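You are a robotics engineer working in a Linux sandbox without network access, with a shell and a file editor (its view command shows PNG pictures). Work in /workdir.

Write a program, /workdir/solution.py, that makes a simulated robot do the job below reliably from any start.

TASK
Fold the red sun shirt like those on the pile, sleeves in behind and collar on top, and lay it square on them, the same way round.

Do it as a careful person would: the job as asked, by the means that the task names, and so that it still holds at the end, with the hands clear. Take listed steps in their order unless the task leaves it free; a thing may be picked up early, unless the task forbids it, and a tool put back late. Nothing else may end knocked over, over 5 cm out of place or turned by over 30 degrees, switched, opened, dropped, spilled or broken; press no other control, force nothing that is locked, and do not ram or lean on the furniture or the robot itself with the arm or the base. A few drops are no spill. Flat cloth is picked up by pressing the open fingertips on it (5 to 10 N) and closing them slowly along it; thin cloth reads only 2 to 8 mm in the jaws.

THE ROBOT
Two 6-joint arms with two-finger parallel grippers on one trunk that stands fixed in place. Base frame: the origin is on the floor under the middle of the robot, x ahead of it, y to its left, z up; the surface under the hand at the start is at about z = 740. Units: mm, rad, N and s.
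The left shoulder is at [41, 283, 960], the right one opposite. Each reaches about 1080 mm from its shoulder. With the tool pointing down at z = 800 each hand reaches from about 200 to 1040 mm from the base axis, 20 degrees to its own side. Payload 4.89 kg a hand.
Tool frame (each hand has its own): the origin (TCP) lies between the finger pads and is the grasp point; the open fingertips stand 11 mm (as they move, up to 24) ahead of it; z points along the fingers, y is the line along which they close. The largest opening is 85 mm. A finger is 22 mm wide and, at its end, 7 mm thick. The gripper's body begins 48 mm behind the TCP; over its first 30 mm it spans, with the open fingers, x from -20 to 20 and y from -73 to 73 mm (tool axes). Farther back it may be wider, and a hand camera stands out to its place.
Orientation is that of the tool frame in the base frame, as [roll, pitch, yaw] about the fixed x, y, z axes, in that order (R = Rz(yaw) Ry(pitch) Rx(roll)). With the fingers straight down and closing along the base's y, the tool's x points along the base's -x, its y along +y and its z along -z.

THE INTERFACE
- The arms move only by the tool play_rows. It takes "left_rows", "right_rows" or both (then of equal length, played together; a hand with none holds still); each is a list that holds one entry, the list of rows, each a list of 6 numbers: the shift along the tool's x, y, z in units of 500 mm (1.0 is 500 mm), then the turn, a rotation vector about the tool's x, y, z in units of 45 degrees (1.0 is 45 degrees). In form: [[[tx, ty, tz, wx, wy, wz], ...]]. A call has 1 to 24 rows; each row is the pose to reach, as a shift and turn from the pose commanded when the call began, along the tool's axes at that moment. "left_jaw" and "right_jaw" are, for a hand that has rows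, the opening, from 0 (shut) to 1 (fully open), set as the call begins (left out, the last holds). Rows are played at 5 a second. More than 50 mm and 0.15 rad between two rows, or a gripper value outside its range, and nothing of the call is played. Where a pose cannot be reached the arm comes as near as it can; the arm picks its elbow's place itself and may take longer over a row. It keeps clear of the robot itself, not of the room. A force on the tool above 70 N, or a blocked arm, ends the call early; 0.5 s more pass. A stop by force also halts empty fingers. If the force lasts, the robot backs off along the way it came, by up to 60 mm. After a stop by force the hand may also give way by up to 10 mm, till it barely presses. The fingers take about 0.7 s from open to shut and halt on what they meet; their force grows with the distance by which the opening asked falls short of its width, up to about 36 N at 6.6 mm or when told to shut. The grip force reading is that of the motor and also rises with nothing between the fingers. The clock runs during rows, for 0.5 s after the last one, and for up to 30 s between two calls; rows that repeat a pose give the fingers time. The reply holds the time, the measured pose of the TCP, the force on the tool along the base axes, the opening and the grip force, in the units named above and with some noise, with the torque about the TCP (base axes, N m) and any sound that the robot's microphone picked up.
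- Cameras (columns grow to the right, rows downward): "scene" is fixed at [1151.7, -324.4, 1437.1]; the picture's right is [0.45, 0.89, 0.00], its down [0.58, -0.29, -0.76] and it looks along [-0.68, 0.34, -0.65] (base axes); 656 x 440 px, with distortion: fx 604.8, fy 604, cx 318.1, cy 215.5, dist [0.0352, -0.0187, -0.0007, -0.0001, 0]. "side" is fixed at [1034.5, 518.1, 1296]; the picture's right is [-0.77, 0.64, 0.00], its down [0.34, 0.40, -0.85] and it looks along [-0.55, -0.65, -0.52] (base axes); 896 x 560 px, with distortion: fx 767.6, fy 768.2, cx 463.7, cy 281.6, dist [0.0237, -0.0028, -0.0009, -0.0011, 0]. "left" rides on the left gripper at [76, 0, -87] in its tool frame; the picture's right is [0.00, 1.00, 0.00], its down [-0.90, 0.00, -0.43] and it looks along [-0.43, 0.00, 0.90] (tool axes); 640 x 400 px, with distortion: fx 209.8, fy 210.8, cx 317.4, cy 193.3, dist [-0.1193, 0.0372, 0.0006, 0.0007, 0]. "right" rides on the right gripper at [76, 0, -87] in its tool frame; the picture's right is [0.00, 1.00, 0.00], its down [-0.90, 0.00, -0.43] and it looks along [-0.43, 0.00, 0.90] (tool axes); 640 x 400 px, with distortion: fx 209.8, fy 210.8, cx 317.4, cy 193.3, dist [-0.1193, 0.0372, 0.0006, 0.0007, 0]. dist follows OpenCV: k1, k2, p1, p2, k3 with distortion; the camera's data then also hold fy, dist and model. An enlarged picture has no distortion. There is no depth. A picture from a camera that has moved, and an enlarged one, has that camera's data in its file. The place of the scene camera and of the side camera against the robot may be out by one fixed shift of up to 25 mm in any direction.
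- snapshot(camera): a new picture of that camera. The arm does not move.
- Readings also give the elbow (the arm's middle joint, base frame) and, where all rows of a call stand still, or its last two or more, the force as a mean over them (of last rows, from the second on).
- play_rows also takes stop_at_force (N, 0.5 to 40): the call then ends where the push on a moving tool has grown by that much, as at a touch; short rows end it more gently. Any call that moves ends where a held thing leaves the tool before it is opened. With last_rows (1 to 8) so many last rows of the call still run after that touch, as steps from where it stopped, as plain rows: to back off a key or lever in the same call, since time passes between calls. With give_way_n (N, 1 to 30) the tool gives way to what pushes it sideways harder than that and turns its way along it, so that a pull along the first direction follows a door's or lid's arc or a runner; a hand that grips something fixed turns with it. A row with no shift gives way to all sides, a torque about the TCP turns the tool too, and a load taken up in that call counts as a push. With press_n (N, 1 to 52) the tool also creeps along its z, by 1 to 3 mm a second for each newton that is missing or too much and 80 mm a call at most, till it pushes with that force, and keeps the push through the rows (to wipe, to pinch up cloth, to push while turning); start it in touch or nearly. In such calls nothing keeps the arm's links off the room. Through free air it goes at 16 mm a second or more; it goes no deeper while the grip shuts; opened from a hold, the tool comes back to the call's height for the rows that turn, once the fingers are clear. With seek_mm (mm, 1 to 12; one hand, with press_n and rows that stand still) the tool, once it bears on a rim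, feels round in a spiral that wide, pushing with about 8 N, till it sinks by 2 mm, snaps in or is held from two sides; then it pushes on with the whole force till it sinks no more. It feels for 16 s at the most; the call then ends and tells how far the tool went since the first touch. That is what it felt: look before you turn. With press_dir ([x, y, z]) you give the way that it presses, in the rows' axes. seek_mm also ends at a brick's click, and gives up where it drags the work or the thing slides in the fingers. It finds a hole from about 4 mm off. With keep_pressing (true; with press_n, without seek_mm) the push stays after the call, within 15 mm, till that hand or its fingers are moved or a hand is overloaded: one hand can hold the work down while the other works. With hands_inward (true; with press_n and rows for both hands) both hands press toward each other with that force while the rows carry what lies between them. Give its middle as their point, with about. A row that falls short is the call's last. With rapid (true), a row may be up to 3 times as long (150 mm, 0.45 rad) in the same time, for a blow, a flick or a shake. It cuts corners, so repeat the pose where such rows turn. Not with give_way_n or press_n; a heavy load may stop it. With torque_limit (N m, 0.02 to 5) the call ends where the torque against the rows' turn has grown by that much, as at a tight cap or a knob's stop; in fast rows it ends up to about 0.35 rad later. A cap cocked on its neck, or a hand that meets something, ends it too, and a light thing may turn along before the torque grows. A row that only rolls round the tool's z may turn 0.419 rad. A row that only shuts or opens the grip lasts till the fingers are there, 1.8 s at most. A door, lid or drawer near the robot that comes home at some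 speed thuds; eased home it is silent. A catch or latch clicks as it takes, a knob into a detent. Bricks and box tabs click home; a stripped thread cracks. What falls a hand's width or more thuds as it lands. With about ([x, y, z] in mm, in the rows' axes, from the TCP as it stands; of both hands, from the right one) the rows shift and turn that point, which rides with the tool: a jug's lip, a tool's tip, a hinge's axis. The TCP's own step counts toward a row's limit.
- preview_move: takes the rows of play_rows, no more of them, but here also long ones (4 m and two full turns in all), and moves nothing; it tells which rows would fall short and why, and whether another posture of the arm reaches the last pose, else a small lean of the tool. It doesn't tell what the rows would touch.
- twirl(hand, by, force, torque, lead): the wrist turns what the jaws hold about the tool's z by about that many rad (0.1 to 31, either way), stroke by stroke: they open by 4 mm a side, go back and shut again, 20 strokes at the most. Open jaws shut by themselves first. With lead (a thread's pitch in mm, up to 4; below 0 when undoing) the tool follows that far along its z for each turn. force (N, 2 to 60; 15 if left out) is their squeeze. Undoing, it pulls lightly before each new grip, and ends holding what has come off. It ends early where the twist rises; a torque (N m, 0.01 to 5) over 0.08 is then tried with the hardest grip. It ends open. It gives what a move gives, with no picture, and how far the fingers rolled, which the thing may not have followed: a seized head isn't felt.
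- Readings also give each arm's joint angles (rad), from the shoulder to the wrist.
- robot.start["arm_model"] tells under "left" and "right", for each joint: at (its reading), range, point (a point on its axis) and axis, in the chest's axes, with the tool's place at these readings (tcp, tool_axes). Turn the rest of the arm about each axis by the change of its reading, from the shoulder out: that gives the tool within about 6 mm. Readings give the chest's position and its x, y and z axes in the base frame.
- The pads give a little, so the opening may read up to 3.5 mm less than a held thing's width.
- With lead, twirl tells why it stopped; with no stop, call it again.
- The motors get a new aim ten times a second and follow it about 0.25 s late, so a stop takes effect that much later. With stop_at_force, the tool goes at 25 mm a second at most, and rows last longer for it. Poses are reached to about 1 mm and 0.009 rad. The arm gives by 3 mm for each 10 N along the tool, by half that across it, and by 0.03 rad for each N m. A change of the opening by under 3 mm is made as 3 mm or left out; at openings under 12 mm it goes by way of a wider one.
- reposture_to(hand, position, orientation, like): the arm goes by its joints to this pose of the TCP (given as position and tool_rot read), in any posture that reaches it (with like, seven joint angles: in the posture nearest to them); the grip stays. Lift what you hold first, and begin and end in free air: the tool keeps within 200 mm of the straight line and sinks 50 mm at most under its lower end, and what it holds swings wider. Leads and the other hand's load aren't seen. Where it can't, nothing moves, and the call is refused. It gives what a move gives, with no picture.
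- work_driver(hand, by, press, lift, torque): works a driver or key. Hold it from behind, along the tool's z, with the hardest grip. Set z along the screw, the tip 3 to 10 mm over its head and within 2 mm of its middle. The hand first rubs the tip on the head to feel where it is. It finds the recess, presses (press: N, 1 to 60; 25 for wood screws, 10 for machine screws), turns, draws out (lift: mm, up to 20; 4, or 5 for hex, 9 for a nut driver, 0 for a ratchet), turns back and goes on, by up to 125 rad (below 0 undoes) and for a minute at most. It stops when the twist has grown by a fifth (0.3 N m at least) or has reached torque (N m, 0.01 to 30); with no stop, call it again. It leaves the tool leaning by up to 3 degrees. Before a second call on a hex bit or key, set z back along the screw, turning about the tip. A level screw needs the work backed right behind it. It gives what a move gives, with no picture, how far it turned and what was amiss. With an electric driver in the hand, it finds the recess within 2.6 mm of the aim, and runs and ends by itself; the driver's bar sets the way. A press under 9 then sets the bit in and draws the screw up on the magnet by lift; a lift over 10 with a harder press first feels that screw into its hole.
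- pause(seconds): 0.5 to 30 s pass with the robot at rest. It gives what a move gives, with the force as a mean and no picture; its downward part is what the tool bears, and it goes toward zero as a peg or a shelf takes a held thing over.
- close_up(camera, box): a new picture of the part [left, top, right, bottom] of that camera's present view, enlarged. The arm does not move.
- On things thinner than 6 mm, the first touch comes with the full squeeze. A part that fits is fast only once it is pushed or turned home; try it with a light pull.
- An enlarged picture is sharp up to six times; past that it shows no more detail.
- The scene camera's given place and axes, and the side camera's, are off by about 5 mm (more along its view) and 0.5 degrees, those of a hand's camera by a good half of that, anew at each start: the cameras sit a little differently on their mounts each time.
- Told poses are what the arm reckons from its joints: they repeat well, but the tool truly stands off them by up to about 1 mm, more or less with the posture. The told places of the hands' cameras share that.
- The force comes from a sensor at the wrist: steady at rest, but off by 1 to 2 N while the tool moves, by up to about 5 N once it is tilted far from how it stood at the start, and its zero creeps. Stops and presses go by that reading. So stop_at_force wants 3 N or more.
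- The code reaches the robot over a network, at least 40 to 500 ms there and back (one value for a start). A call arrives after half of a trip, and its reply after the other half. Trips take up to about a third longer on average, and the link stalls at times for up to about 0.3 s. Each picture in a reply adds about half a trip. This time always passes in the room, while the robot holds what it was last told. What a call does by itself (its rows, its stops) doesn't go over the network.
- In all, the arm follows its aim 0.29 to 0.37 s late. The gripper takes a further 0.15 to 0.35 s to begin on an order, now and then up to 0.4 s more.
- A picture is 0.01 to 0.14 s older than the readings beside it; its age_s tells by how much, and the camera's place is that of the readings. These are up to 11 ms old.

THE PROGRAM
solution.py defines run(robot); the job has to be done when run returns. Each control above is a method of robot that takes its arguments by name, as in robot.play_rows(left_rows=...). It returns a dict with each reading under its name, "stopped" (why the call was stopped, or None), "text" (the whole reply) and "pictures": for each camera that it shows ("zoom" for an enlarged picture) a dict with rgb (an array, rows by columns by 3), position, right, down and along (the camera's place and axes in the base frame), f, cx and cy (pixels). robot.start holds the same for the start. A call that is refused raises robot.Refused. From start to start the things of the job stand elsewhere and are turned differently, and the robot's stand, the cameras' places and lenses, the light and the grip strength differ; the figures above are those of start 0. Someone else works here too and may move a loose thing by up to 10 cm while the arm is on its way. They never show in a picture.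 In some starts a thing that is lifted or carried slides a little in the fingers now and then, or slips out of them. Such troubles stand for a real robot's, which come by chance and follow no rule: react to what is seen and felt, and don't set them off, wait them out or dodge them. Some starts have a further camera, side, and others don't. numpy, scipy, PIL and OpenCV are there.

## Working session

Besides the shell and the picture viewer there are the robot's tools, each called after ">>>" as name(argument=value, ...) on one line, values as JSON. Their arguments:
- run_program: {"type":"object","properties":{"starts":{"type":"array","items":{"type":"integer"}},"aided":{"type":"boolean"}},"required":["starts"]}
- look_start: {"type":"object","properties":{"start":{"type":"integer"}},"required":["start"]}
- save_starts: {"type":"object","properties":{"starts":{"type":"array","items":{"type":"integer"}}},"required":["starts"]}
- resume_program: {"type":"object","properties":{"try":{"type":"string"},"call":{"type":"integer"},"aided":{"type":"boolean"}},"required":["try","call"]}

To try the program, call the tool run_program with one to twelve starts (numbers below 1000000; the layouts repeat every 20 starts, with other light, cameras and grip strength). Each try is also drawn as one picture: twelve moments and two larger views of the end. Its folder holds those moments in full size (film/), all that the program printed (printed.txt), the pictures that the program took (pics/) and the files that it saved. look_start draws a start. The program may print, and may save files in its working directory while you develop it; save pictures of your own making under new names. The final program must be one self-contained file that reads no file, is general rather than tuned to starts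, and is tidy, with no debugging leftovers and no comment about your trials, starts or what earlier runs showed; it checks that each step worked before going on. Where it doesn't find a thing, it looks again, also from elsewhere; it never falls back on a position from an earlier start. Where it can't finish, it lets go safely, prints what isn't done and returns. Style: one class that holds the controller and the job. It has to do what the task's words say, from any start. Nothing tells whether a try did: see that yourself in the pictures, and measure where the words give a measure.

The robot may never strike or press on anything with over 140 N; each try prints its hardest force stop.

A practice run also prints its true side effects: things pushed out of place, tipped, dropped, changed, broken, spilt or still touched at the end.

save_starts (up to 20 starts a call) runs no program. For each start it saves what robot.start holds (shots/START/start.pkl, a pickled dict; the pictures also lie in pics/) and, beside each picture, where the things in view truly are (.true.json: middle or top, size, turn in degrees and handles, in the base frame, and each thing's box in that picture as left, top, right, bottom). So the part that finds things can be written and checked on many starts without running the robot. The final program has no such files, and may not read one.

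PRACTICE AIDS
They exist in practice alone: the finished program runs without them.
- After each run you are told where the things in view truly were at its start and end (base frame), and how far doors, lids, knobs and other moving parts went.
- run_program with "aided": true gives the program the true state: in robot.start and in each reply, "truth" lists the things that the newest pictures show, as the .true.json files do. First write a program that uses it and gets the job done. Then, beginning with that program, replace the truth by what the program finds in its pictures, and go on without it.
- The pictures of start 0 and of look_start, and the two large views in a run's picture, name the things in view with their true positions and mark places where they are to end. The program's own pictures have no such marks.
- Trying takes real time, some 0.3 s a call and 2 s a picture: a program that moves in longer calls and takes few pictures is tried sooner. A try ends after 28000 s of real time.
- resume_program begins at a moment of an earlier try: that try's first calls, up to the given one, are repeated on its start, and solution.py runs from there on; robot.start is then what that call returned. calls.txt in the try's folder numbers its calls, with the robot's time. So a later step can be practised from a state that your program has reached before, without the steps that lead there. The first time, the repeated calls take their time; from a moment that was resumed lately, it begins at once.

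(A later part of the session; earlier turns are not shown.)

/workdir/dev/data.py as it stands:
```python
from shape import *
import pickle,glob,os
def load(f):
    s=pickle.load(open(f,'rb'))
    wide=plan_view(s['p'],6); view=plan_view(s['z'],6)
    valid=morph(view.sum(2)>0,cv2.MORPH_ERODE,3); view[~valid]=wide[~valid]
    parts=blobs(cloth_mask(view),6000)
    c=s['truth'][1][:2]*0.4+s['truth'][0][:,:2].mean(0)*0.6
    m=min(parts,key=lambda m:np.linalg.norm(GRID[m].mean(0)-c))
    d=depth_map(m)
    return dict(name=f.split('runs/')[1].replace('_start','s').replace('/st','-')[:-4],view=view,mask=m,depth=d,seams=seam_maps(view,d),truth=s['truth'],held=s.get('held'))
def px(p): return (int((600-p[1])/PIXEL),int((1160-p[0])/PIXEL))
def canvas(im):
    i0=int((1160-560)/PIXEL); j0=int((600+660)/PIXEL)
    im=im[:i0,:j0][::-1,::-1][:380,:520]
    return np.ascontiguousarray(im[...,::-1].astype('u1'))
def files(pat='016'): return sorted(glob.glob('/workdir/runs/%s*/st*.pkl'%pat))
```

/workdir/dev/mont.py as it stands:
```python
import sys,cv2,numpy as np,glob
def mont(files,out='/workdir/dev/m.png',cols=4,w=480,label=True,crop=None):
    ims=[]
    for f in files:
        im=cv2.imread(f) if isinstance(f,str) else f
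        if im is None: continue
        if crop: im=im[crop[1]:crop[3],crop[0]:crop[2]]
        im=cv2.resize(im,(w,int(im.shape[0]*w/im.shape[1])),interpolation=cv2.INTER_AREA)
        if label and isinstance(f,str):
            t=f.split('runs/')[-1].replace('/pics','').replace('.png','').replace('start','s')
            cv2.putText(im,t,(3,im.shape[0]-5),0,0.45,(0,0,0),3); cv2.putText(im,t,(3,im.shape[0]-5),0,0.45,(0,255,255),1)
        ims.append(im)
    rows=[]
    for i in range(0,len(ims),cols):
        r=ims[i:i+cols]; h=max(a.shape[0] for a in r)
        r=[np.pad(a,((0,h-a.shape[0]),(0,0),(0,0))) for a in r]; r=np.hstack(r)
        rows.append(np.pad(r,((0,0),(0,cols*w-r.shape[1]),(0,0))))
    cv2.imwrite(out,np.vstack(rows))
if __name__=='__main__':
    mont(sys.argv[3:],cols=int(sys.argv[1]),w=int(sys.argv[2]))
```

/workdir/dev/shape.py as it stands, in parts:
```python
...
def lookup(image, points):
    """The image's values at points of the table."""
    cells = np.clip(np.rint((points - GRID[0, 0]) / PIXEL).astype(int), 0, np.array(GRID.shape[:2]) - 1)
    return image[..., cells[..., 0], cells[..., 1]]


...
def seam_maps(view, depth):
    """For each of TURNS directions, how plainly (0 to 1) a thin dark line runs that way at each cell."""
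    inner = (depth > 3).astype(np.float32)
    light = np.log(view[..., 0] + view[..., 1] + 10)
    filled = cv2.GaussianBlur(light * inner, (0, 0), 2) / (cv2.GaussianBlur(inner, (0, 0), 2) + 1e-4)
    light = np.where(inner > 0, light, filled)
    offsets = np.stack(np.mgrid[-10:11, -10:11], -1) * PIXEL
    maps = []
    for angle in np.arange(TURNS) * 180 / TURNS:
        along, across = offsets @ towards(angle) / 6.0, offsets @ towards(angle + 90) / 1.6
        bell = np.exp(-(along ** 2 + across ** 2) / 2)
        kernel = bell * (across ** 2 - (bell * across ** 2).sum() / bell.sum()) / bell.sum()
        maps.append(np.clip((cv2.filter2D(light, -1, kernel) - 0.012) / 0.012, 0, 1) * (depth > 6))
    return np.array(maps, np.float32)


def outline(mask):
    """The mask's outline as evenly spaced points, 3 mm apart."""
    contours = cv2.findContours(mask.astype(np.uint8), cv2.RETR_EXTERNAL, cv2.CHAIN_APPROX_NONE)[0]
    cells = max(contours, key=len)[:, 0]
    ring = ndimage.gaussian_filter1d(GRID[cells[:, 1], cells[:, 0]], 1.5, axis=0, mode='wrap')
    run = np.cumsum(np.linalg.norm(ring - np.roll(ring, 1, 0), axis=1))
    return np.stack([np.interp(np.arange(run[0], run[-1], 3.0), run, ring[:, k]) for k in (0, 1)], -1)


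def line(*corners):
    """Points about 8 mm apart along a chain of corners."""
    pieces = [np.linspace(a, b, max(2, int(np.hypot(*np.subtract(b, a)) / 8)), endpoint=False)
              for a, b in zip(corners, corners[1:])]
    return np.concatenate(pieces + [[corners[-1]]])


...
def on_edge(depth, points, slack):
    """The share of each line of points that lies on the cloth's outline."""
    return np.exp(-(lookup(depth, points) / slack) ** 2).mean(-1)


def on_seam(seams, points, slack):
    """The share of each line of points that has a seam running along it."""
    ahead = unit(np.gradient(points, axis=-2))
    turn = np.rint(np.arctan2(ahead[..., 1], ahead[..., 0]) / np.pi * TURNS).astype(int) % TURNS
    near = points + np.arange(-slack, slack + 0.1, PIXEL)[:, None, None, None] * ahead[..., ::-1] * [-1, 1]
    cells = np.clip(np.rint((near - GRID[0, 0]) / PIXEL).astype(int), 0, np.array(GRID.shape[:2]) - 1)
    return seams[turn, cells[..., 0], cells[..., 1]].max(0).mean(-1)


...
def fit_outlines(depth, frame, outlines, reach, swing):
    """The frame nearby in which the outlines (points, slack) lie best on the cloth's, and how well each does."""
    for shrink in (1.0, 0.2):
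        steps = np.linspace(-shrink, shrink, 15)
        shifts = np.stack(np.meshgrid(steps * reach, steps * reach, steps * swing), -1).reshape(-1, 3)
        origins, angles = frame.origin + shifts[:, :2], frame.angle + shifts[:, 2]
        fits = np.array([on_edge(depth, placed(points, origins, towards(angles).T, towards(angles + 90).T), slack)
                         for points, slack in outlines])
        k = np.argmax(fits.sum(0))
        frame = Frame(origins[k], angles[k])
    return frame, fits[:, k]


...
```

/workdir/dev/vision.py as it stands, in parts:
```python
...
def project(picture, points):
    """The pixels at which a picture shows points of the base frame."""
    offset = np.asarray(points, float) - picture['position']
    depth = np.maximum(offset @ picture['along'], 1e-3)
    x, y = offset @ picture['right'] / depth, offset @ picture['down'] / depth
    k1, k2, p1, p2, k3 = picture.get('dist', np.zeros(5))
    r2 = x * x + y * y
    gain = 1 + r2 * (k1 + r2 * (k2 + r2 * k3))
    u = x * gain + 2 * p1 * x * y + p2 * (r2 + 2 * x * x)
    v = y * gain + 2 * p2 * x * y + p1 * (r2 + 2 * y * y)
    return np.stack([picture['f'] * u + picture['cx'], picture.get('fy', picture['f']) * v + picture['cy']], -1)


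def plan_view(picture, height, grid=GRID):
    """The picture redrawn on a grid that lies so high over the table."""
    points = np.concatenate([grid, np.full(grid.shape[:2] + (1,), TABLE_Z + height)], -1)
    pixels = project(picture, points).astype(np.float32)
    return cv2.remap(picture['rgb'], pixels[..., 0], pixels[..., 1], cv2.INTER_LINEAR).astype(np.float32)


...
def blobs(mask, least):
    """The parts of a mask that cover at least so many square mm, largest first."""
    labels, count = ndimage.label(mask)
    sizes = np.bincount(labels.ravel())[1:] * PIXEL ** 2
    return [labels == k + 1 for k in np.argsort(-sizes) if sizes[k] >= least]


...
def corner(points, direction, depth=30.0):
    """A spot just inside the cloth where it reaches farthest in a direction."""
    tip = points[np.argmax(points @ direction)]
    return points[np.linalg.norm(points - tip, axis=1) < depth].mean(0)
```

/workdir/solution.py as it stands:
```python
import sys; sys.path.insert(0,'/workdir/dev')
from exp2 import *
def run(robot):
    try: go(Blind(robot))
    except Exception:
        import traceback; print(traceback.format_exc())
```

```bash
cd /workdir; ls runs/013_start0 runs/014_start0 runs/015_start0 runs/017_start0 | head -90; cat runs/014_start0/solution.py 2>/dev/null | head -60; ls shots/0 shots/0/pics; cat shots/0/pics/000_left.true.json
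```

```text
runs/013_start0:
01_right.png
02_left.png
calls.txt
film
film.png
log.txt
pics
printed.txt
solution.py

runs/014_start0:
01_half.png
calls.txt
film
film.png
log.txt
pics
printed.txt
solution.py

runs/015_start0:
01_hang.png
02_hang.png
03_laid.png
04_pile.png
05_side.png
calls.txt
film
film.png
log.txt
pics
printed.txt
solution.py

runs/017_start0:
01_air.png
02_air.png
03_swap.png
04_air.png
05_air.png
06_final.png
calls.txt
film
film.png
log.txt
pics
printed.txt
solution.py
st03.pkl
st06.pkl
import sys; sys.path.insert(0,'/workdir/dev')
from devjob import *
def run(robot):
    j=Dev(robot)
    sun=np.array([902,108.]); ang=-9
    a=towards(ang); l=towards(ang+90); P=lambda u,v: sun+a*u+l*v
    u0=-255; line=-92
    vs={'left':62,'right':-62}
    j.grab({h:(P(u0,v),ang,30) for h,v in vs.items()},opening=28,top=20)
    stops=[]
    for t in np.radians([25,50,75,100,125,150,179]):
        stops.append({h:(at(P(line-(line-u0)*np.cos(t),v),10+15*t/np.pi+0.85*(line-u0)*np.sin(t)),j.yaw(h)) for h,v in vs.items()})
    j.travel(*stops,step=25)
    j.release(HANDS)
    j.look('half')
shots/0:
pics
start.pkl

shots/0/pics:
000_left.json
000_left.png
000_left.true.json
000_right.json
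000_right.png
000_right.true.json
000_scene.json
000_scene.png
000_scene.true.json
000_side.json
000_side.png
000_side.true.json
{"time_s": 0.0, "things": [{"name": "red sun shirt", "centre": [822.0, 9.0, 766.0], "corners": [[856.0, 119.0, 748.0], [711.0, 44.0, 745.0], [760.0, -70.0, 771.0], [921.0, -82.0, 748.0]], "top_z": 813.0, "own_corners": [[840.0, 1.0, 741.0], [806.0, 60.0, 741.0], [784.0, 96.0, 745.0], [888.0, -64.0, 741.0]], "lies_open": 0.24, "neck": [822.0, 124.0, 741.0], "box": [197, 198, 291, 266]}, {"name": "folded sun shirt", "centre": [832.0, -353.0, 771.0], "size": [189.0, 229.0, 21.0], "yaw": -72.0, "tilt": 0, "foot_top_z": [761.0, 782.0], "box": [50, 201, 156, 275]}, {"name": "folded sun shirt", "centre": [845.0, -353.0, 750.0], "size": [189.0, 229.0, 21.0], "yaw": -74.0, "tilt": 0, "foot_top_z": [738.0, 762.0], "box": [104, 201, 159, 265]}]}
```

View /workdir/start0/pics/000_side.png

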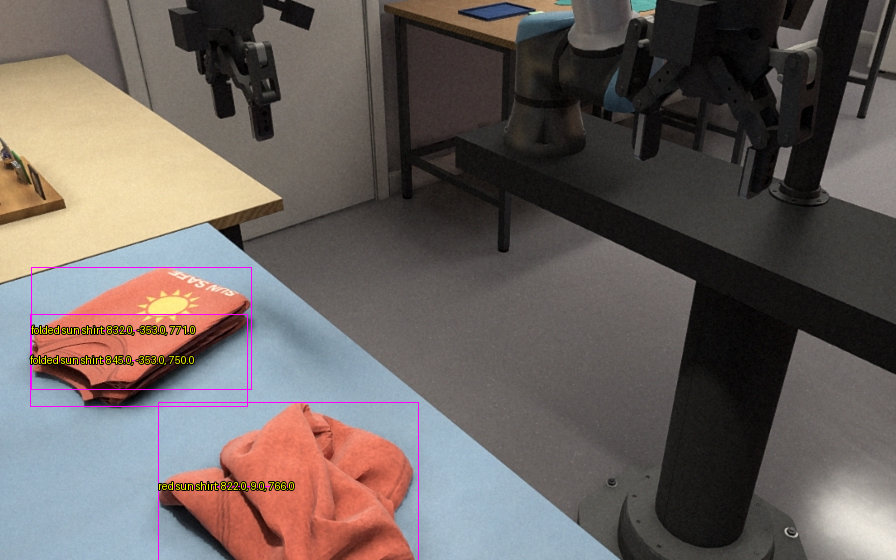

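```bash
cd /workdir; cat runs/013_start0/solution.py; python3 dev/mont.py 3 600 runs/017_start0/06_final.png runs/013_start0/01_right.png runs/013_start0/02_left.png runs/014_start0/01_half.png runs/015_start0/04_pile.png runs/015_start0/05_side.png; python3 - <<E
import json,pickle
for k in range(20):
    t=json.load(open(f'/workdir/shots/{k}/pics/000_scene.true.json'))['things']
    s=pickle.load(open(f'/workdir/shots/{k}/start.pkl','rb'))
    print(k,[(x['centre'][:2],x.get('yaw')) for x in t if 'folded' in x['name']],list(s['pictures']),s['left_position'],s['right_position'],s['chest position'])
E
```

```text
import sys; sys.path.insert(0,'/workdir/dev')
from devjob import *
def run(robot):
    j=Dev(robot)
    sun=np.array([902,113.]); ang=-10
    a=towards(ang); l=towards(ang+90); P=lambda u,v: sun+a*u+l*v
    def fold(side,pts,line=90):
        j.grab({h:(P(u,side*v),ang+90,10) for h,(u,v) in pts.items()},opening=26)
        stops=[]
        for t in np.radians([30,60,90,120,150,175]):
            stops.append({h:(at(P(u,side*(line+(v-line)*np.cos(t))),10+0.8*(v-line)*np.sin(t)),j.yaw(h)) for h,(u,v) in pts.items()})
        j.travel(*stops,step=25)
        j.release(HANDS)
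    fold(-1,{'right':(5,210),'left':(-245,133)})
    j.look('right')
    fold(1,{'left':(45,178),'right':(-225,150)})
    j.look('left')
0 [([832.0, -353.0], -72.0), ([845.0, -353.0], -74.0)] ['scene', 'right', 'left', 'side'] [562.3, 214.8, 1094.2] [694.6, -275.7, 1024.9] [0.3, -0.0, 960.2]
1 [([831.0, -305.0], -92.0), ([842.0, -315.0], -94.0)] ['scene', 'right', 'left', 'side'] [653.7, 359.5, 1082.3] [587.7, -229.5, 1050.3] [-0.1, -0.2, 960.0]
2 [] ['scene', 'right', 'left', 'side'] [581.6, 269.0, 1070.0] [507.9, -236.4, 1057.3] [0.0, 0.1, 959.9]
3 [([871.0, -261.0], -84.0), ([885.0, -264.0], -87.0)] ['scene', 'right', 'left', 'side'] [490.4, 270.8, 1079.9] [636.7, -326.2, 1031.4] [-0.0, -0.1, 960.1]
4 [([816.0, -356.0], -72.0), ([829.0, -356.0], -74.0)] ['scene', 'right', 'left', 'side'] [512.7, 227.4, 1087.3] [609.6, -242.1, 1005.4] [-0.1, -0.0, 960.1]
5 [([857.0, -288.0], -102.0), ([865.0, -301.0], -105.0)] ['scene', 'right', 'left', 'side'] [530.3, 294.6, 1004.0] [626.3, -243.0, 1038.2] [0.0, 0.0, 960.2]
6 [([859.0, -299.0], -83.0), ([873.0, -301.0], -86.0)] ['scene', 'right', 'left', 'side'] [601.9, 320.0, 1060.2] [659.6, -218.2, 1046.0] [0.3, -0.0, 959.9]
7 [([822.0, -335.0], -102.0), ([830.0, -348.0], -105.0)] ['scene', 'right', 'left', 'side'] [584.1, 296.2, 1039.4] [560.3, -294.7, 1061.2] [0.0, -0.1, 959.9]
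8 [([810.0, -255.0], -63.0), ([823.0, -261.0], -65.0)] ['scene', 'right', 'left', 'side'] [519.9, 209.9, 1035.2] [611.1, -208.9, 1067.1] [-0.0, -0.1, 959.9]
9 [([842.0, -252.0], -75.0), ([855.0, -251.0], -78.0)] ['scene', 'right', 'left', 'side'] [517.2, 216.4, 1027.4] [595.3, -277.3, 1102.4] [-0.0, 0.2, 960.1]
10 [([907.0, -271.0], -97.0), ([916.0, -287.0], -100.0)] ['scene', 'right', 'left', 'side'] [518.3, 215.2, 1083.0] [567.1, -267.6, 1011.4] [0.2, 0.1, 959.9]
11 [([846.0, -310.0], -64.0), ([859.0, -315.0], -67.0)] ['scene', 'right', 'left', 'side'] [577.6, 315.7, 1034.7] [594.7, -252.7, 1093.7] [-0.1, 0.1, 960.0]
12 [([856.0, -261.0], -115.0), ([860.0, -268.0], -117.0)] ['scene', 'right', 'left', 'side'] [657.4, 231.1, 1009.2] [597.9, -192.8, 1078.3] [0.1, 0.0, 959.9]
13 [] ['scene', 'right', 'left', 'side'] [573.1, 276.8, 1093.6] [529.5, -184.3, 1098.7] [-0.0, -0.0, 960.0]
14 [([804.0, -246.0], -78.0), ([818.0, -245.0], -80.0)] ['scene', 'right', 'left', 'side'] [648.3, 292.4, 1031.4] [664.8, -327.9, 1101.7] [-0.1, 0.1, 960.0]
15 [([874.0, -269.0], -86.0), ([887.0, -274.0], -89.0)] ['scene', 'right', 'left', 'side'] [587.1, 241.5, 1044.7] [651.1, -339.8, 998.3] [0.0, -0.1, 960.0]
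16 [([926.0, -302.0], -107.0)] ['scene', 'right', 'left', 'side'] [681.0, 355.5, 1037.6] [545.2, -272.0, 995.3] [-0.1, 0.2, 959.7]
17 [] ['scene', 'right', 'left', 'side'] [635.3, 286.2, 1003.6] [509.9, -232.9, 1093.2] [0.0, 0.0, 960.0]
18 [([839.0, -335.0], -108.0), ([846.0, -344.0], -111.0)] ['scene', 'right', 'left', 'side'] [608.8, 320.4, 1103.3] [646.3, -258.3, 1049.2] [0.0, 0.1, 960.0]
19 [([893.0, -248.0], -122.0), ([896.0, -256.0], -124.0)] ['scene', 'right', 'left', 'side'] [608.7, 211.6, 1087.9] [608.3, -229.8, 1027.6] [-0.1, 0.0, 960.0]
```

View /workdir/dev/m.png

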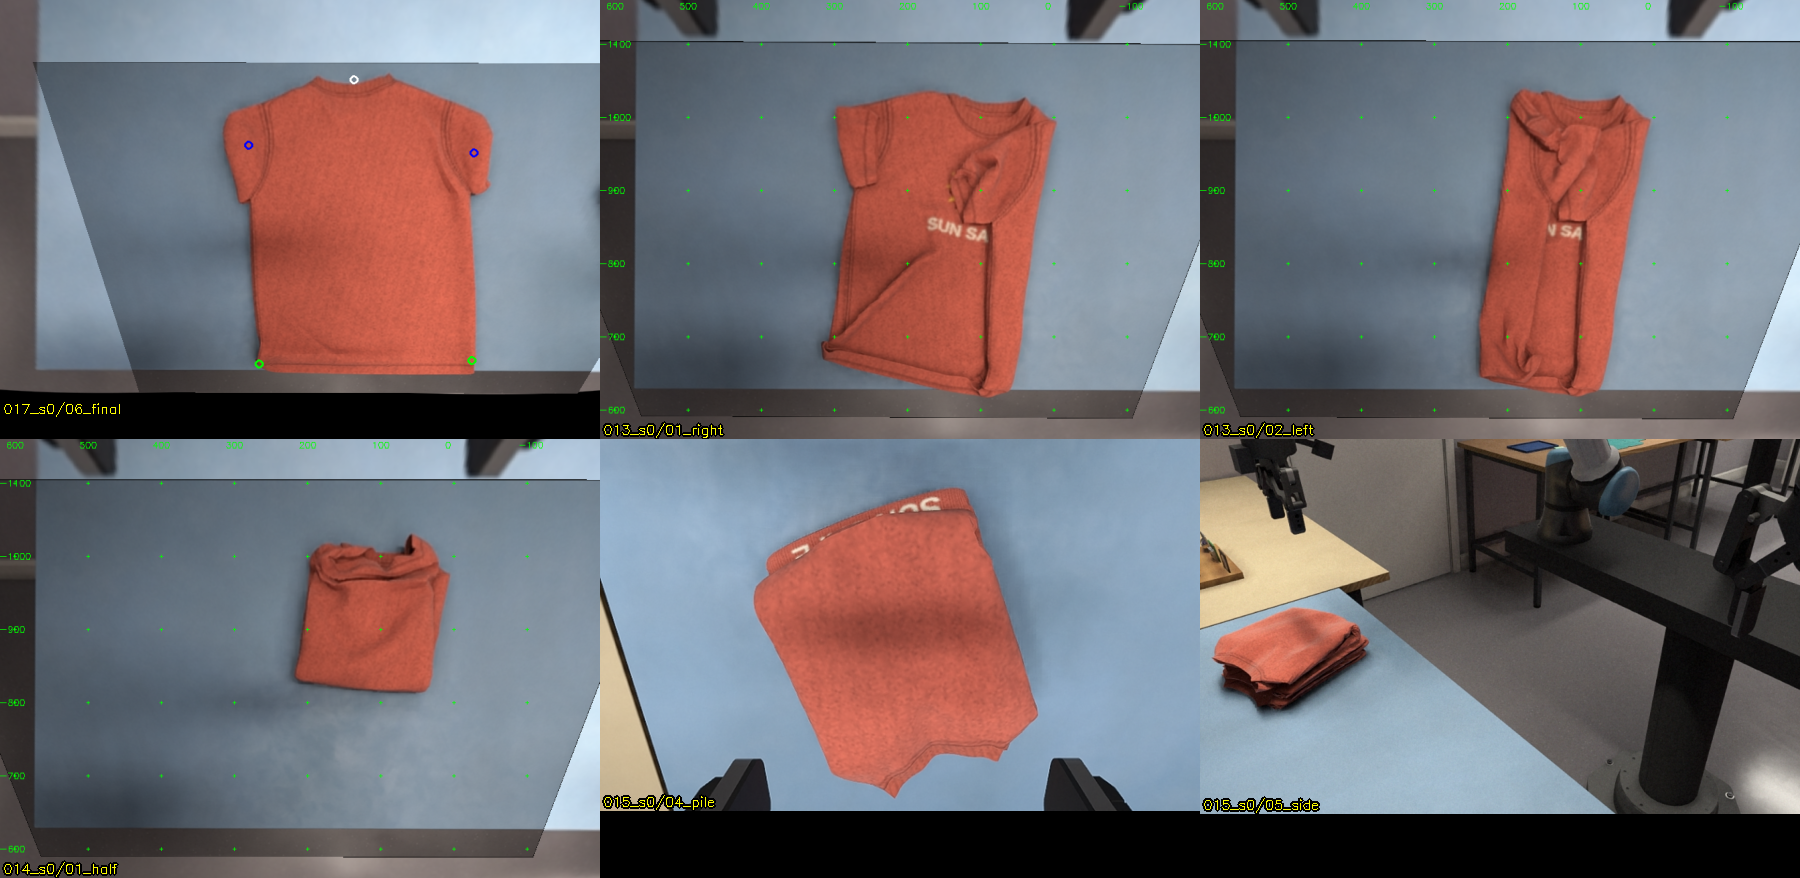

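```bash
cd /workdir; grep -h -B2 -A1 "left the\|leaves\|slip" runs/016_*/log.txt | cut -c1-190 | head -30; cat runs/015_start0/log.txt | cut -c1-150; cat dev/geo.py; cd dev; python3 - <<E
from data import *
ims=[]
for k in (0,8,14,16,19,12):
    s=pickle.load(open(f'/workdir/shots/{k}/start.pkl','rb'))
    v=plan_view(s['pictures']['right'],42)
    ims.append(np.ascontiguousarray(v[60:360,80:480][::-1,::-1,::-1].astype('u1')))
from mont import mont
mont(ims,cols=3,w=560)
E
```

```text
touch down x 1060 y 90
  play 24  t 155.1 L [742, 266, 70] lean0 e4 w4.4 R [709, -37, 71] lean0 e2 w0.0  real 36
  play 4  t 156.8 L [682, 273, 18] lean30 e1 w4.4 R [656, -34, 18] lean30 e2 w0.0 stopped in row 4 (right hand): the held thing left the tool; real 12
Traceback (most recent call last):
--
  File "/workdir/dev/control.py", line 122, in follow
    raise Trouble('a move ended early: %s' % (self.reply['stopped'] or 'it fell short'))
motion.Trouble: a move ended early: stopped in row 4 (right hand): the held thing left the tool; the commanded pose is now the measured one

--
taut 405.206745466454 [3.1, 1.6] [[1.5, -1.7, 0.4], [1.2, 1.6, -0.9]]
touch down x 1060 y 90
  play 24  t 194.6 L [1061, 291, 447] lean55 e494 w2.7 R [1026, -115, 446] lean55 e494 w0.0 stopped in row 9 (right hand): the held thing left the tool; real 26
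Traceback (most recent call last):
--
  File "/workdir/dev/control.py", line 122, in follow
    raise Trouble('a move ended early: %s' % (self.reply['stopped'] or 'it fell short'))
motion.Trouble: a move ended early: stopped in row 9 (right hand): the held thing left the tool; the commanded pose is now the measured one

--
  play 3 {'stop_at_force': 4} t 9.9 L [788, 128, 6] lean0 e10 w25.8  real 19
  play 2 {'press_n': 6.0} t 16.2 L [788, 128, 5] lean0 e1 w7.2  real 65
  play 16  t 17.8 L [793, 126, 111] lean0 e477 w0.0 stopped in row 4 (left hand): the held thing left the tool;  real 14
Traceback (most recent call last):
--
  File "/workdir/dev/control.py", line 122, in follow
    raise Trouble('a move ended early: %s' % (self.reply['stopped'] or 'it fell short'))
motion.Trouble: a move ended early: stopped in row 4 (left hand): the held thing left the tool; the commanded pose is now the measured one

  play 6  t 193.6 L [699, 420, 360] lean0 e1 w85.0  real 3
  play 15  t 197.4 R [834, 121, 40] lean20 e1 w42.5  real 3
  play 3 {'stop_at_force': 4} t 199.8 R [834, 121, 8] lean20 e12 w42.5  real 9
  play 2 {'press_n': 6.0} t 205.9 R [834, 121, 5] lean20 e3 w5.9  real 35
  play 13  t 209.4 R [899, 112, 297] lean35 e3 w3.9  real 18
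  play 24  t 215.3 R [949, -319, 290] lean30 e1 w3.5  real 26
  play 22  t 220.9 R [747, -380, 56] lean60 e1 w3.5  real 36
  play 2  t 223.2 R [747, -380, 57] lean60 e2 w35.9  real 14
  play 8  t 225.7 R [680, -401, 158] lean25 e2 w35.5  real 7
  play 12  t 228.9 R [791, -353, 261] lean0 e1 w84.6  real 2
import numpy as np, cv2, json
def project(p, P):
    P=np.asarray(P,float); d=P-np.asarray(p['position'])
    z=d@np.asarray(p['along']); z=np.where(z>1e-3,z,1e-3)
    x=d@np.asarray(p['right'])/z; y=d@np.asarray(p['down'])/z
    k1,k2,p1,p2,k3=p.get('dist',[0]*5) if p.get('dist') is not None else [0]*5
    r2=x*x+y*y; g=1+k1*r2+k2*r2*r2+k3*r2**3
    xd=x*g+2*p1*x*y+p2*(r2+2*x*x); yd=y*g+p1*(r2+2*y*y)+2*p2*x*y
    return np.stack([p['f']*xd+p['cx'],p.get('fy',p['f'])*yd+p['cy']],-1)
def ortho(p,z=740,x0=500,x1=1400,y0=-800,y1=800,s=1.0):
    xs=np.arange(x1,x0,-s); ys=np.arange(y1,y0,-s)
    X,Y=np.meshgrid(xs,ys,indexing='ij')
    uv=project(p,np.stack([X,Y,np.full_like(X,z)],-1)).astype(np.float32)
    return cv2.remap(p['rgb'],uv[...,0],uv[...,1],cv2.INTER_LINEAR)
def grid(im,x1,y1,s=1.0,step=100):
    im=im.copy(); h,w=im.shape[:2]
    for x in range(int(x1//step*step),int(x1-h*s),-step):
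        r=int((x1-x)/s); cv2.line(im,(0,r),(8,r),(0,255,0),1); cv2.putText(im,str(x),(10,r+4),0,0.4,(0,255,0),1)
        for y in range(int(y1//step*step),int(y1-w*s),-step):
            cv2.drawMarker(im,(int((y1-y)/s),r),(0,255,0),cv2.MARKER_CROSS,5,1)
    for y in range(int(y1//step*step),int(y1-w*s),-step):
        c=int((y1-y)/s); cv2.putText(im,str(y),(c-12,12),0,0.4,(0,255,0),1)
    return im
def load(path):
    p=json.load(open(path[:-4]+'.json')); p['rgb']=cv2.imread(path)[...,::-1].copy(); return p
```

View /workdir/dev/m.png

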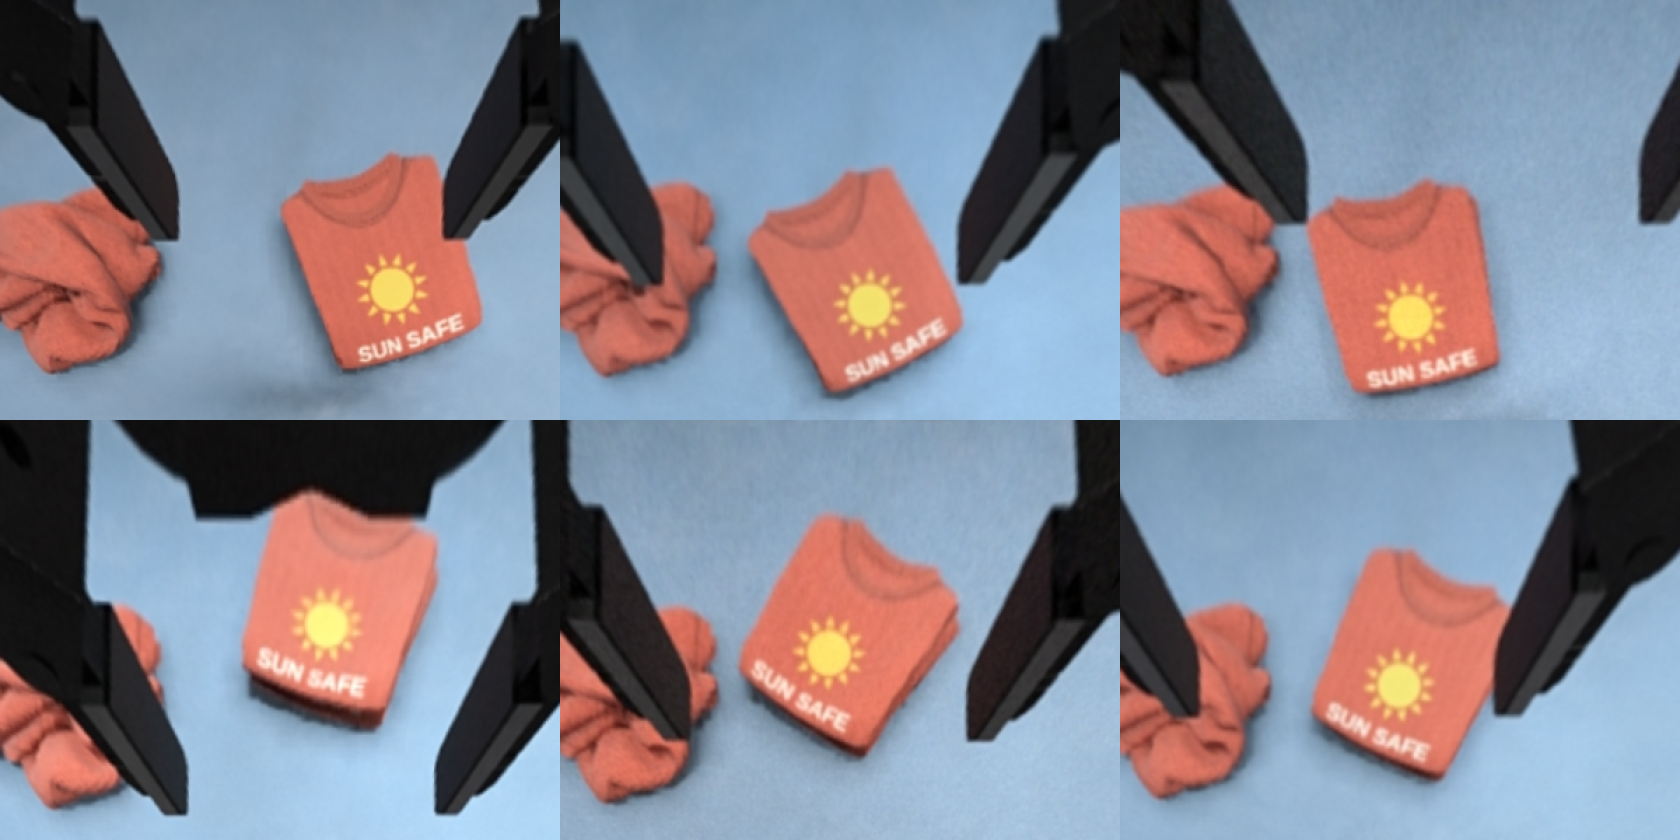

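```bash
mkdir -p /workdir/src && cd /workdir/src && cat > a_head.py <<'EOF'
"""Folds the sun shirt like those on the pile and lays it square on them.

The shirt is opened by its sleeves and then drawn out by its hem, so that it lies flat with its back
up. Its sides are folded in and its hem is folded up to the collar. The packet is lifted by that fold,
turned over and draped onto the pile. After every step a hand's camera tells what came of it.

Lengths are in mm and angles in degrees. On the shirt, u runs from the back of the neck away from the
hem and v runs to the left of that.
"""
from collections import namedtuple

import cv2
import numpy as np
from scipy import ndimage
from scipy.spatial.transform import Rotation

HANDS = ('left', 'right')
TABLE_Z = 740.0
FINGERTIP = 23.0
FULL_OPENING = 85.0

Frame = namedtuple('Frame', 'origin angle')
Sight = namedtuple('Sight', 'view mask points depth seams front_up')
Pile = namedtuple('Pile', 'sun height half_width length corners')


class Trouble(Exception):
    """A step did not go as planned."""


# ----- geometry -----

DOWN = np.diag([-1.0, 1.0, -1.0])


def unit(vector):
    vector = np.asarray(vector, float)
    return vector / np.maximum(np.linalg.norm(vector, axis=-1, keepdims=True), 1e-9)


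def distance(a, b):
    return np.linalg.norm(np.subtract(a, b), axis=-1)


def towards(degrees):
    return np.stack([np.cos(np.radians(degrees)), np.sin(np.radians(degrees))], -1)


def bearing(vector):
    return float(np.degrees(np.arctan2(vector[1], vector[0])))


def wrap(degrees, period=360.0):
    return (degrees + period / 2) % period - period / 2


def at(xy, height):
    """The point that stands so high over the table."""
    return np.array([xy[0], xy[1], TABLE_Z + height])


def place(frame, uv):
    """Points given in a frame, as points of the table."""
    return frame.origin + np.asarray(uv, float) @ towards([frame.angle, frame.angle + 90])


def local(frame, xy):
    """Points of the table, as points in a frame."""
    return (xy - frame.origin) @ towards([frame.angle, frame.angle + 90]).T


def attitude(yaw, lean=(0, 0)):
    """Tool axes: fingers down, turned by yaw, then leaning along the level vector(s) lean."""
    lean = np.radians(np.asarray(lean, float))
    axis = np.stack([lean[..., 1], -lean[..., 0], np.zeros_like(lean[..., 0])], -1)
    return Rotation.from_rotvec(axis).as_matrix() @ Rotation.from_euler('z', yaw, degrees=True).as_matrix() @ DOWN


def yaw_and_lean(axes):
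    """The inverse of attitude."""
    lean = unit(axes[:2, 2]) * np.degrees(np.arccos(np.clip(-axes[2, 2], -1, 1)))
    upright = attitude(0, lean) @ DOWN
    return bearing(-(upright.T @ axes)[:2, 0]), lean


# ----- the arms' reach and clearance -----

FORBIDDEN = 20000.0
RADII = np.array([58, 58, 58, 48, 48, 48, 52, 50, 50, 50, 50, 46, 46, 40, 30, 30, 18, 26], float)
LEANS = np.array([(ahead, aside) for ahead in range(-20, 91, 5) for aside in range(-80, 81, 5)
                  if np.hypot(ahead, aside) < 45 or np.hypot(ahead, aside) <= 90 and ahead % 10 == aside % 10 == 0])


def arm_geometry(model, chest):
    """The place of an arm's base and the lengths of its links."""
    point, axis = np.array(model['point']) + chest, np.array(model['axis'])
    across = axis[1]
    upper, fore = (np.linalg.norm(np.cross(point[b] - point[a], across)) for a, b in ((1, 3), (3, 4)))
    return dict(base=np.array([*point[0, :2], point[1, 2]]), upper=upper, fore=fore,
                shoulder=(point[1] - point[0]) @ across, offset=(point[5] - point[0]) @ across,
                wrist=abs((point[6] - point[5]) @ axis[5]), hand=abs((model['tcp'] + chest - point[5]) @ axis[6]))


def penalty(excess):
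    return FORBIDDEN * np.minimum(excess, 1) + 500 * excess


def posture(arm, tip, axes):
    """For fingertips at tip with each of the tool axes given: the arm's strain, and the arm as a chain of balls."""
    x, y, z = axes[..., 0], axes[..., 1], axes[..., 2]
    tcp = tip - FINGERTIP * z
    centre = tcp - arm['hand'] * z
    out = centre - arm['base']
    pan = np.arctan2(out[:, 1], out[:, 0]) - np.arcsin(arm['offset'] / np.hypot(out[:, 0], out[:, 1]).clip(200))
    ahead = np.stack([np.cos(pan), np.sin(pan), 0 * pan], -1)
    across = np.stack([-np.sin(pan), np.cos(pan), 0 * pan], -1)
    link = unit(np.cross(z, across))
    knuckle = centre - arm['wrist'] * link
    wrist = knuckle - arm['offset'] * across
    far, high = ((wrist - arm['base']) * ahead).sum(-1), wrist[:, 2] - arm['base'][2]
    span = np.hypot(far, high)
    rise = np.arctan2(high, far) + np.arccos(
        np.clip((span ** 2 + arm['upper'] ** 2 - arm['fore'] ** 2) / (2 * span * arm['upper']), -1, 1))
    elbow = arm['base'] + arm['upper'] * (np.cos(rise)[:, None] * ahead + np.sin(rise)[:, None] * [0, 0, 1])
    inner = elbow + arm['shoulder'] * across
    balls = np.stack([inner - 0.25 * (elbow - arm['base']), inner,
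                      *(elbow + share * (wrist - elbow) for share in np.linspace(0, 1, 5)),
                      (wrist + knuckle) / 2, knuckle, *(centre + along * z for along in (0, -25, 60, 120)),
                      tcp - 70 * z, tcp - 50 * z + 45 * y, tcp - 50 * z - 45 * y, tcp, tcp + 76 * x - 87 * z], 1)
    slack = arm['upper'] + arm['fore'] - span
    roll = np.degrees(np.arccos(np.clip(-(x * link).sum(-1), -1, 1)))
    over_table = balls[:, :, 2] - RADII - TABLE_Z
    excess = (np.maximum(0, 8 - slack) + np.maximum(0, roll - 165)
              + np.maximum(0, 55 - over_table[:, :11].min(1))
              + np.maximum(0, 4 - over_table[:, [11, 12, 13, 14, 15, 17]].min(1))
              + 100 * np.maximum(0, np.abs((z * across).sum(-1)) - 0.85))
    return np.maximum(0, 30 - slack) ** 2 + penalty(excess), balls


def crowding(balls, others):
    """The strain of each chain of balls for coming near the other arm's."""
    gap = (distance(balls[:, :, None], others[None, None]) - RADII[:, None] - RADII).min((1, 2))
    return np.maximum(0, 55 - gap) ** 2 + penalty(np.maximum(0, 22 - gap))


EOF
cat > b_vision.py <<'EOF'
# ----- pictures, redrawn as plans of the table -----

CELL = 1.5
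GRID = np.stack(np.meshgrid(np.arange(560, 1300, CELL), np.arange(-660, 660, CELL), indexing='ij'), -1)
TURNS = 12


def project(picture, points):
    """The pixels at which a picture shows points of the base frame."""
    offset = np.asarray(points, float) - picture['position']
    depth = np.maximum(offset @ picture['along'], 1e-3)
    x, y = offset @ picture['right'] / depth, offset @ picture['down'] / depth
    k1, k2, p1, p2, k3 = picture.get('dist', np.zeros(5))
    r2 = x * x + y * y
    gain = 1 + r2 * (k1 + r2 * (k2 + r2 * k3))
    u = x * gain + 2 * p1 * x * y + p2 * (r2 + 2 * x * x)
    v = y * gain + 2 * p2 * x * y + p1 * (r2 + 2 * y * y)
    return np.stack([picture['f'] * u + picture['cx'], picture.get('fy', picture['f']) * v + picture['cy']], -1)


def plan_view(picture, height):
    """The picture redrawn on the grid, for things that lie so high over the table."""
    points = np.concatenate([GRID, np.full(GRID.shape[:2] + (1,), TABLE_Z + height)], -1)
    pixels = project(picture, points).astype(np.float32)
    return cv2.remap(picture['rgb'], pixels[..., 0], pixels[..., 1], cv2.INTER_LINEAR).astype(np.float32)


def seen_at(picture, xy, height, plan_height):
    """Where points so high over the table appear in the picture's plan view for another height."""
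    eye = np.asarray(picture['position'], float) - at((0, 0), 0)
    return eye[:2] + (xy - eye[:2]) * (eye[2] - plan_height) / (eye[2] - height)


def cells(points):
    return np.clip(np.rint((points - GRID[0, 0]) / CELL).astype(int), 0, np.array(GRID.shape[:2]) - 1)


def lookup(image, points):
    """The image's values at points of the table."""
    index = cells(points)
    return image[..., index[..., 0], index[..., 1]]


def morph(mask, how, radius):
    disc = cv2.getStructuringElement(cv2.MORPH_ELLIPSE, (2 * int(radius / CELL) + 1,) * 2)
    return cv2.morphologyEx(mask.astype(np.uint8), how, disc) > 0


def hull_mask(points):
    mask = np.zeros(GRID.shape[:2], np.uint8)
    return cv2.fillConvexPoly(mask, cv2.convexHull(cells(points)[:, ::-1].astype(np.int32)), 1) > 0


def blobs(mask, least):
    """The parts of a mask that cover at least so many square mm, largest first."""
    labels, _ = ndimage.label(mask)
    sizes = np.bincount(labels.ravel())[1:] * CELL ** 2
    return [labels == k + 1 for k in np.argsort(-sizes) if sizes[k] >= least]


def colours(view):
    """Masks of the red cloth and of its yellow print."""
    r, g, b = view[..., 0], view[..., 1], view[..., 2]
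    red = (r - g > 0.14 * r + 4) & (r - b > 0.16 * r + 4) & (g - b < 0.7 * (r - g))
    yellow = (g - b > 0.3 * g + 10) & (r > 0.9 * g) & morph(red, cv2.MORPH_DILATE, 30)
    return red, yellow


def cloth_mask(view):
    red, yellow = colours(view)
    return morph(ndimage.binary_fill_holes(morph(red | yellow, cv2.MORPH_CLOSE, 4)), cv2.MORPH_OPEN, 2)


def table_edges(view):
    """The x of the table's near edge and the y of its left edge, or None."""
    smooth = cv2.GaussianBlur(view, (0, 0), 1.5) + 8
    hue = np.log(smooth[..., [0, 2]] / smooth[..., 1:2])
    cloth = cloth_mask(view)
    around = morph(cloth, cv2.MORPH_DILATE, 45) & ~morph(cloth, cv2.MORPH_DILATE, 20)
    if not around.any():
        return None
    usual = np.median(hue[around], 0)
    alike = distance(hue, usual) < max(0.06, 0.45 * np.linalg.norm(usual))
    parts = blobs(morph(alike & (view.sum(2) > 90), cv2.MORPH_OPEN, 6), 150000)
    if not parts:
        return None
    top = parts[0]
    near = np.where(top, GRID[..., 0], np.inf).min(0)[np.abs(GRID[0, :, 1] - 250) < 150]
    left = np.where(top, GRID[..., 1], -np.inf).max(1)[np.abs(GRID[:, 0, 0] - 850) < 150]
    return np.median(near), np.median(left)


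def find_suns(view):
    """The middles of the printed suns that show whole, or nearly so."""
    discs = blobs(morph(colours(view)[1], cv2.MORPH_OPEN, 6), 900)
    return [GRID[disc].mean(0) for disc in discs if disc.sum() * CELL ** 2 < 4500]


def find_print(view, near, within):
    """The frame of a shirt's print: the sun's middle, and the way to the collar by the lettering; or None."""
    suns = [sun for sun in find_suns(view) if distance(sun, near) < within]
    if not suns:
        return None
    sun = min(suns, key=lambda middle: distance(middle, near))
    face = morph(cloth_mask(view), cv2.MORPH_ERODE, 3) & (distance(GRID, sun) < 100)
    blue = view[..., 2]
    letters = GRID[face & (blue > 1.5 * np.median(blue[face]) + 10) & (distance(GRID, sun) > 45)]
    if len(letters) * CELL ** 2 < 250:
        return None
    across = np.linalg.svd(letters - letters.mean(0), full_matrices=False)[2][1]
    return Frame(sun, bearing(across * np.sign(across @ (sun - letters.mean(0)))))


def depth_map(mask):
    """How far each cell lies inside the mask's outline; below zero outside."""
    inside, outside = (cv2.distanceTransform(part.astype(np.uint8), cv2.DIST_L2, 5) for part in (mask, ~mask))
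    return CELL * np.where(mask, inside - 0.5, 0.5 - outside)


def seam_maps(view, depth):
    """For each of TURNS directions, how plainly (0 to 1) a thin dark line runs that way at each cell."""
    inner = (depth > 3).astype(np.float32)
    light = np.log(view[..., 0] + view[..., 1] + 10)
    filled = cv2.GaussianBlur(light * inner, (0, 0), 2) / (cv2.GaussianBlur(inner, (0, 0), 2) + 1e-4)
    light = np.where(inner > 0, light, filled)
    offsets = np.stack(np.mgrid[-10:11, -10:11], -1) * CELL
    maps = []
    for angle in np.arange(TURNS) * 180 / TURNS:
        along, across = offsets @ towards(angle) / 6.0, offsets @ towards(angle + 90) / 1.6
        bell = np.exp(-(along ** 2 + across ** 2) / 2)
        kernel = bell * (across ** 2 - (bell * across ** 2).sum() / bell.sum()) / bell.sum()
        maps.append(np.clip((cv2.filter2D(light, -1, kernel) - 0.012) / 0.012, 0, 1) * (depth > 6))
    return np.array(maps, np.float32)


def make_sight(view, mask):
    depth = depth_map(mask)
    front_up = (colours(view)[1] & (depth > 3)).sum() * CELL ** 2 > 200
    return Sight(view, mask, GRID[mask], depth, seam_maps(view, depth), front_up)


# ----- the shirt's pattern, and finding its parts -----

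def line(*corners):
    """Points about 8 mm apart along a chain of corners."""
    pieces = [np.linspace(a, b, max(2, int(distance(a, b) / 8)), endpoint=False) for a, b in zip(corners, corners[1:])]
    return np.concatenate(pieces + [[corners[-1]]])


COLLAR_U, SUN_U, HEM_U = 13.0, -140.0, -425.0
MIRROR = np.array([1, -1])
COLLAR = line((8, -58), (11, -50), (2, -28), (0, 0), (2, 28), (11, 50), (8, 58))
SHOULDER = line((3, 64), (-26, 124))
SIDE = line((-195, 157), (-380, 157))
FLAT = ((COLLAR, 7), (SHOULDER, 8), (SHOULDER * MIRROR, 8), (SIDE, 14), (SIDE * MIRROR, 14))


def corner(points, angle, depth=26.0):
    """A spot just inside the cloth where it reaches farthest in a direction."""
    tip = points[np.argmax(points @ towards(angle))]
    return points[distance(points, tip) < depth].mean(0)


def outline(mask):
    """The mask's outline as evenly spaced points, 3 mm apart."""
    contours = cv2.findContours(mask.astype(np.uint8), cv2.RETR_EXTERNAL, cv2.CHAIN_APPROX_NONE)[0]
    index = max(contours, key=len)[:, 0]
    ring = ndimage.gaussian_filter1d(GRID[index[:, 1], index[:, 0]], 1.5, axis=0, mode='wrap')
    run = np.cumsum(distance(ring, np.roll(ring, 1, 0)))
    return np.stack([np.interp(np.arange(run[0], run[-1], 3.0), run, ring[:, k]) for k in (0, 1)], -1)


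def set_down(points, origins, firsts, seconds):
    """Points of a pattern, set down at each origin with that origin's two axes."""
    return origins[:, None] + points[:, :1] * firsts[:, None] + points[:, 1:] * seconds[:, None]


def on_edge(sight, points, slack):
    """The share of each line of points that lies on the cloth's outline."""
    return np.exp(-(lookup(sight.depth, points) / slack) ** 2).mean(-1)


def on_seam(sight, points, slack):
    """The share of each line of points that has a seam running along it."""
    ahead = unit(np.gradient(points, axis=-2))
    turn = np.rint(np.arctan2(ahead[..., 1], ahead[..., 0]) / np.pi * TURNS).astype(int) % TURNS
    index = cells(points + np.arange(-slack, slack + 0.1, CELL)[:, None, None, None] * ahead[..., ::-1] * MIRROR)
    return sight.seams[turn, index[..., 0], index[..., 1]].max(0).mean(-1)


def find_sleeves(sight):
    """The likeliest sleeves that lie out over the table, best first, as (score, spot at the cuff's upper end).

    A sleeve is a square corner of the outline with a stitched cuff on one side and the armhole behind it."""
    ring = outline(sight.mask)
    tips = np.concatenate([ring, ring])
    cuffs, tops = (np.concatenate([unit(np.roll(ring, way * steps, 0) - ring) for way in (1, -1)])
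                   for steps in (22, -38))

    def edge(slack, *corners):
        return on_edge(sight, set_down(line(*corners), tips, cuffs, tops), slack)

    def seam(slack, *corners):
        return on_seam(sight, set_down(line(*corners), tips, cuffs, tops), slack)

    opening = np.degrees(np.arccos(np.clip((cuffs * tops).sum(1), -1, 1)))
    armhole = np.maximum(seam(12, (8, 131), (43, 121), (70, 99), (88, 72)),
                         0.8 * seam(12, (6, 126), (40, 98), (68, 68), (84, 42)))
    score = (np.exp(-((opening - 86) / 28) ** 4) * (lookup(sight.depth, tips + 40 * (cuffs + tops)) > 0)
             * edge(6, (0, 0), (90, 0)) * edge(9, (0, 0), (0, 133)) * seam(4.5, (10, 12), (75, 12))
             * (0.4 + 0.6 * edge(14, (96, 8), (100, 36))) * (0.2 + 0.8 * armhole)
             * (1 - 0.7 * seam(15, (12, 45), (55, 38))) * (1 - 0.7 * seam(6, (115, 12), (150, 12))))
    found = []
    for _ in range(2):
        best = np.argmax(score)
        found.append((score[best], tips[best] + 15 * cuffs[best] + 14 * tops[best]))
        score = np.where(distance(tips, tips[best]) < 130, 0, score)
    return found


def find_hem(sight, facing):
    """How well a whole, straight hem faces about that way, and the way that it faces."""
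    best = 0.0, facing
    for angle in facing + np.arange(-40, 41, 10):
        left, right = (sight.points[np.argmax(sight.points @ towards(angle + off))] for off in (45, -45))
        width = distance(left, right)
        if 255 < width < 345:
            frame = Frame(right, bearing(left - right))
            body = place(frame, line((25, 30), (25, 130), (width - 25, 130), (width - 25, 30)))
            score = (on_edge(sight, place(frame, line((0, 0), (width, 0))), 22)
                     * on_seam(sight, place(frame, line((25, 10), (width - 25, 10)))[None], 15)[0]
                     * (lookup(sight.depth, body) > 0).mean() ** 3)
            best = max(best, (score, frame.angle - 90))
    return best


def fit_outlines(sight, frame, outlines, reach, swing):
    """The frame nearby in which the outlines (points, slack) lie best on the cloth's, and how well each does."""
    for shrink in (1.0, 0.2):
        steps = np.linspace(-shrink, shrink, 15)
        shifts = np.stack(np.meshgrid(steps * reach, steps * reach, steps * swing), -1).reshape(-1, 3)
        origins, angles = frame.origin + shifts[:, :2], frame.angle + shifts[:, 2]
        fits = np.array([on_edge(sight, set_down(points, origins, towards(angles), towards(angles + 90)), slack)
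                         for points, slack in outlines])
        best = np.argmax(fits.sum(0))
        frame = Frame(origins[best], angles[best])
    return frame, fits[:, best]


def fit_flat(sight):
    """The frame of a shirt that lies flat with its collar away from the robot, and how well (0 to 1) it lies."""
    far = sight.points[sight.points[:, 0] > sight.points[:, 0].max() - 50]
    frame, fits = fit_outlines(sight, Frame(np.array([far[:, 0].max() - 20, far[:, 1].mean()]), 0), FLAT, 45, 21)
    u, v = local(frame, sight.points).T
    hem = u[np.abs(v) < 100].min(initial=0)
    creases = lookup(sight.seams, place(frame, np.stack(np.mgrid[-220:-45:3, -75:76:3], -1))).max(0).mean()
    return frame, min(fits.min(), 1 - abs(hem - HEM_U) / 90, 1 - 5 * creases)


EOF
```

```text
(no output)
```

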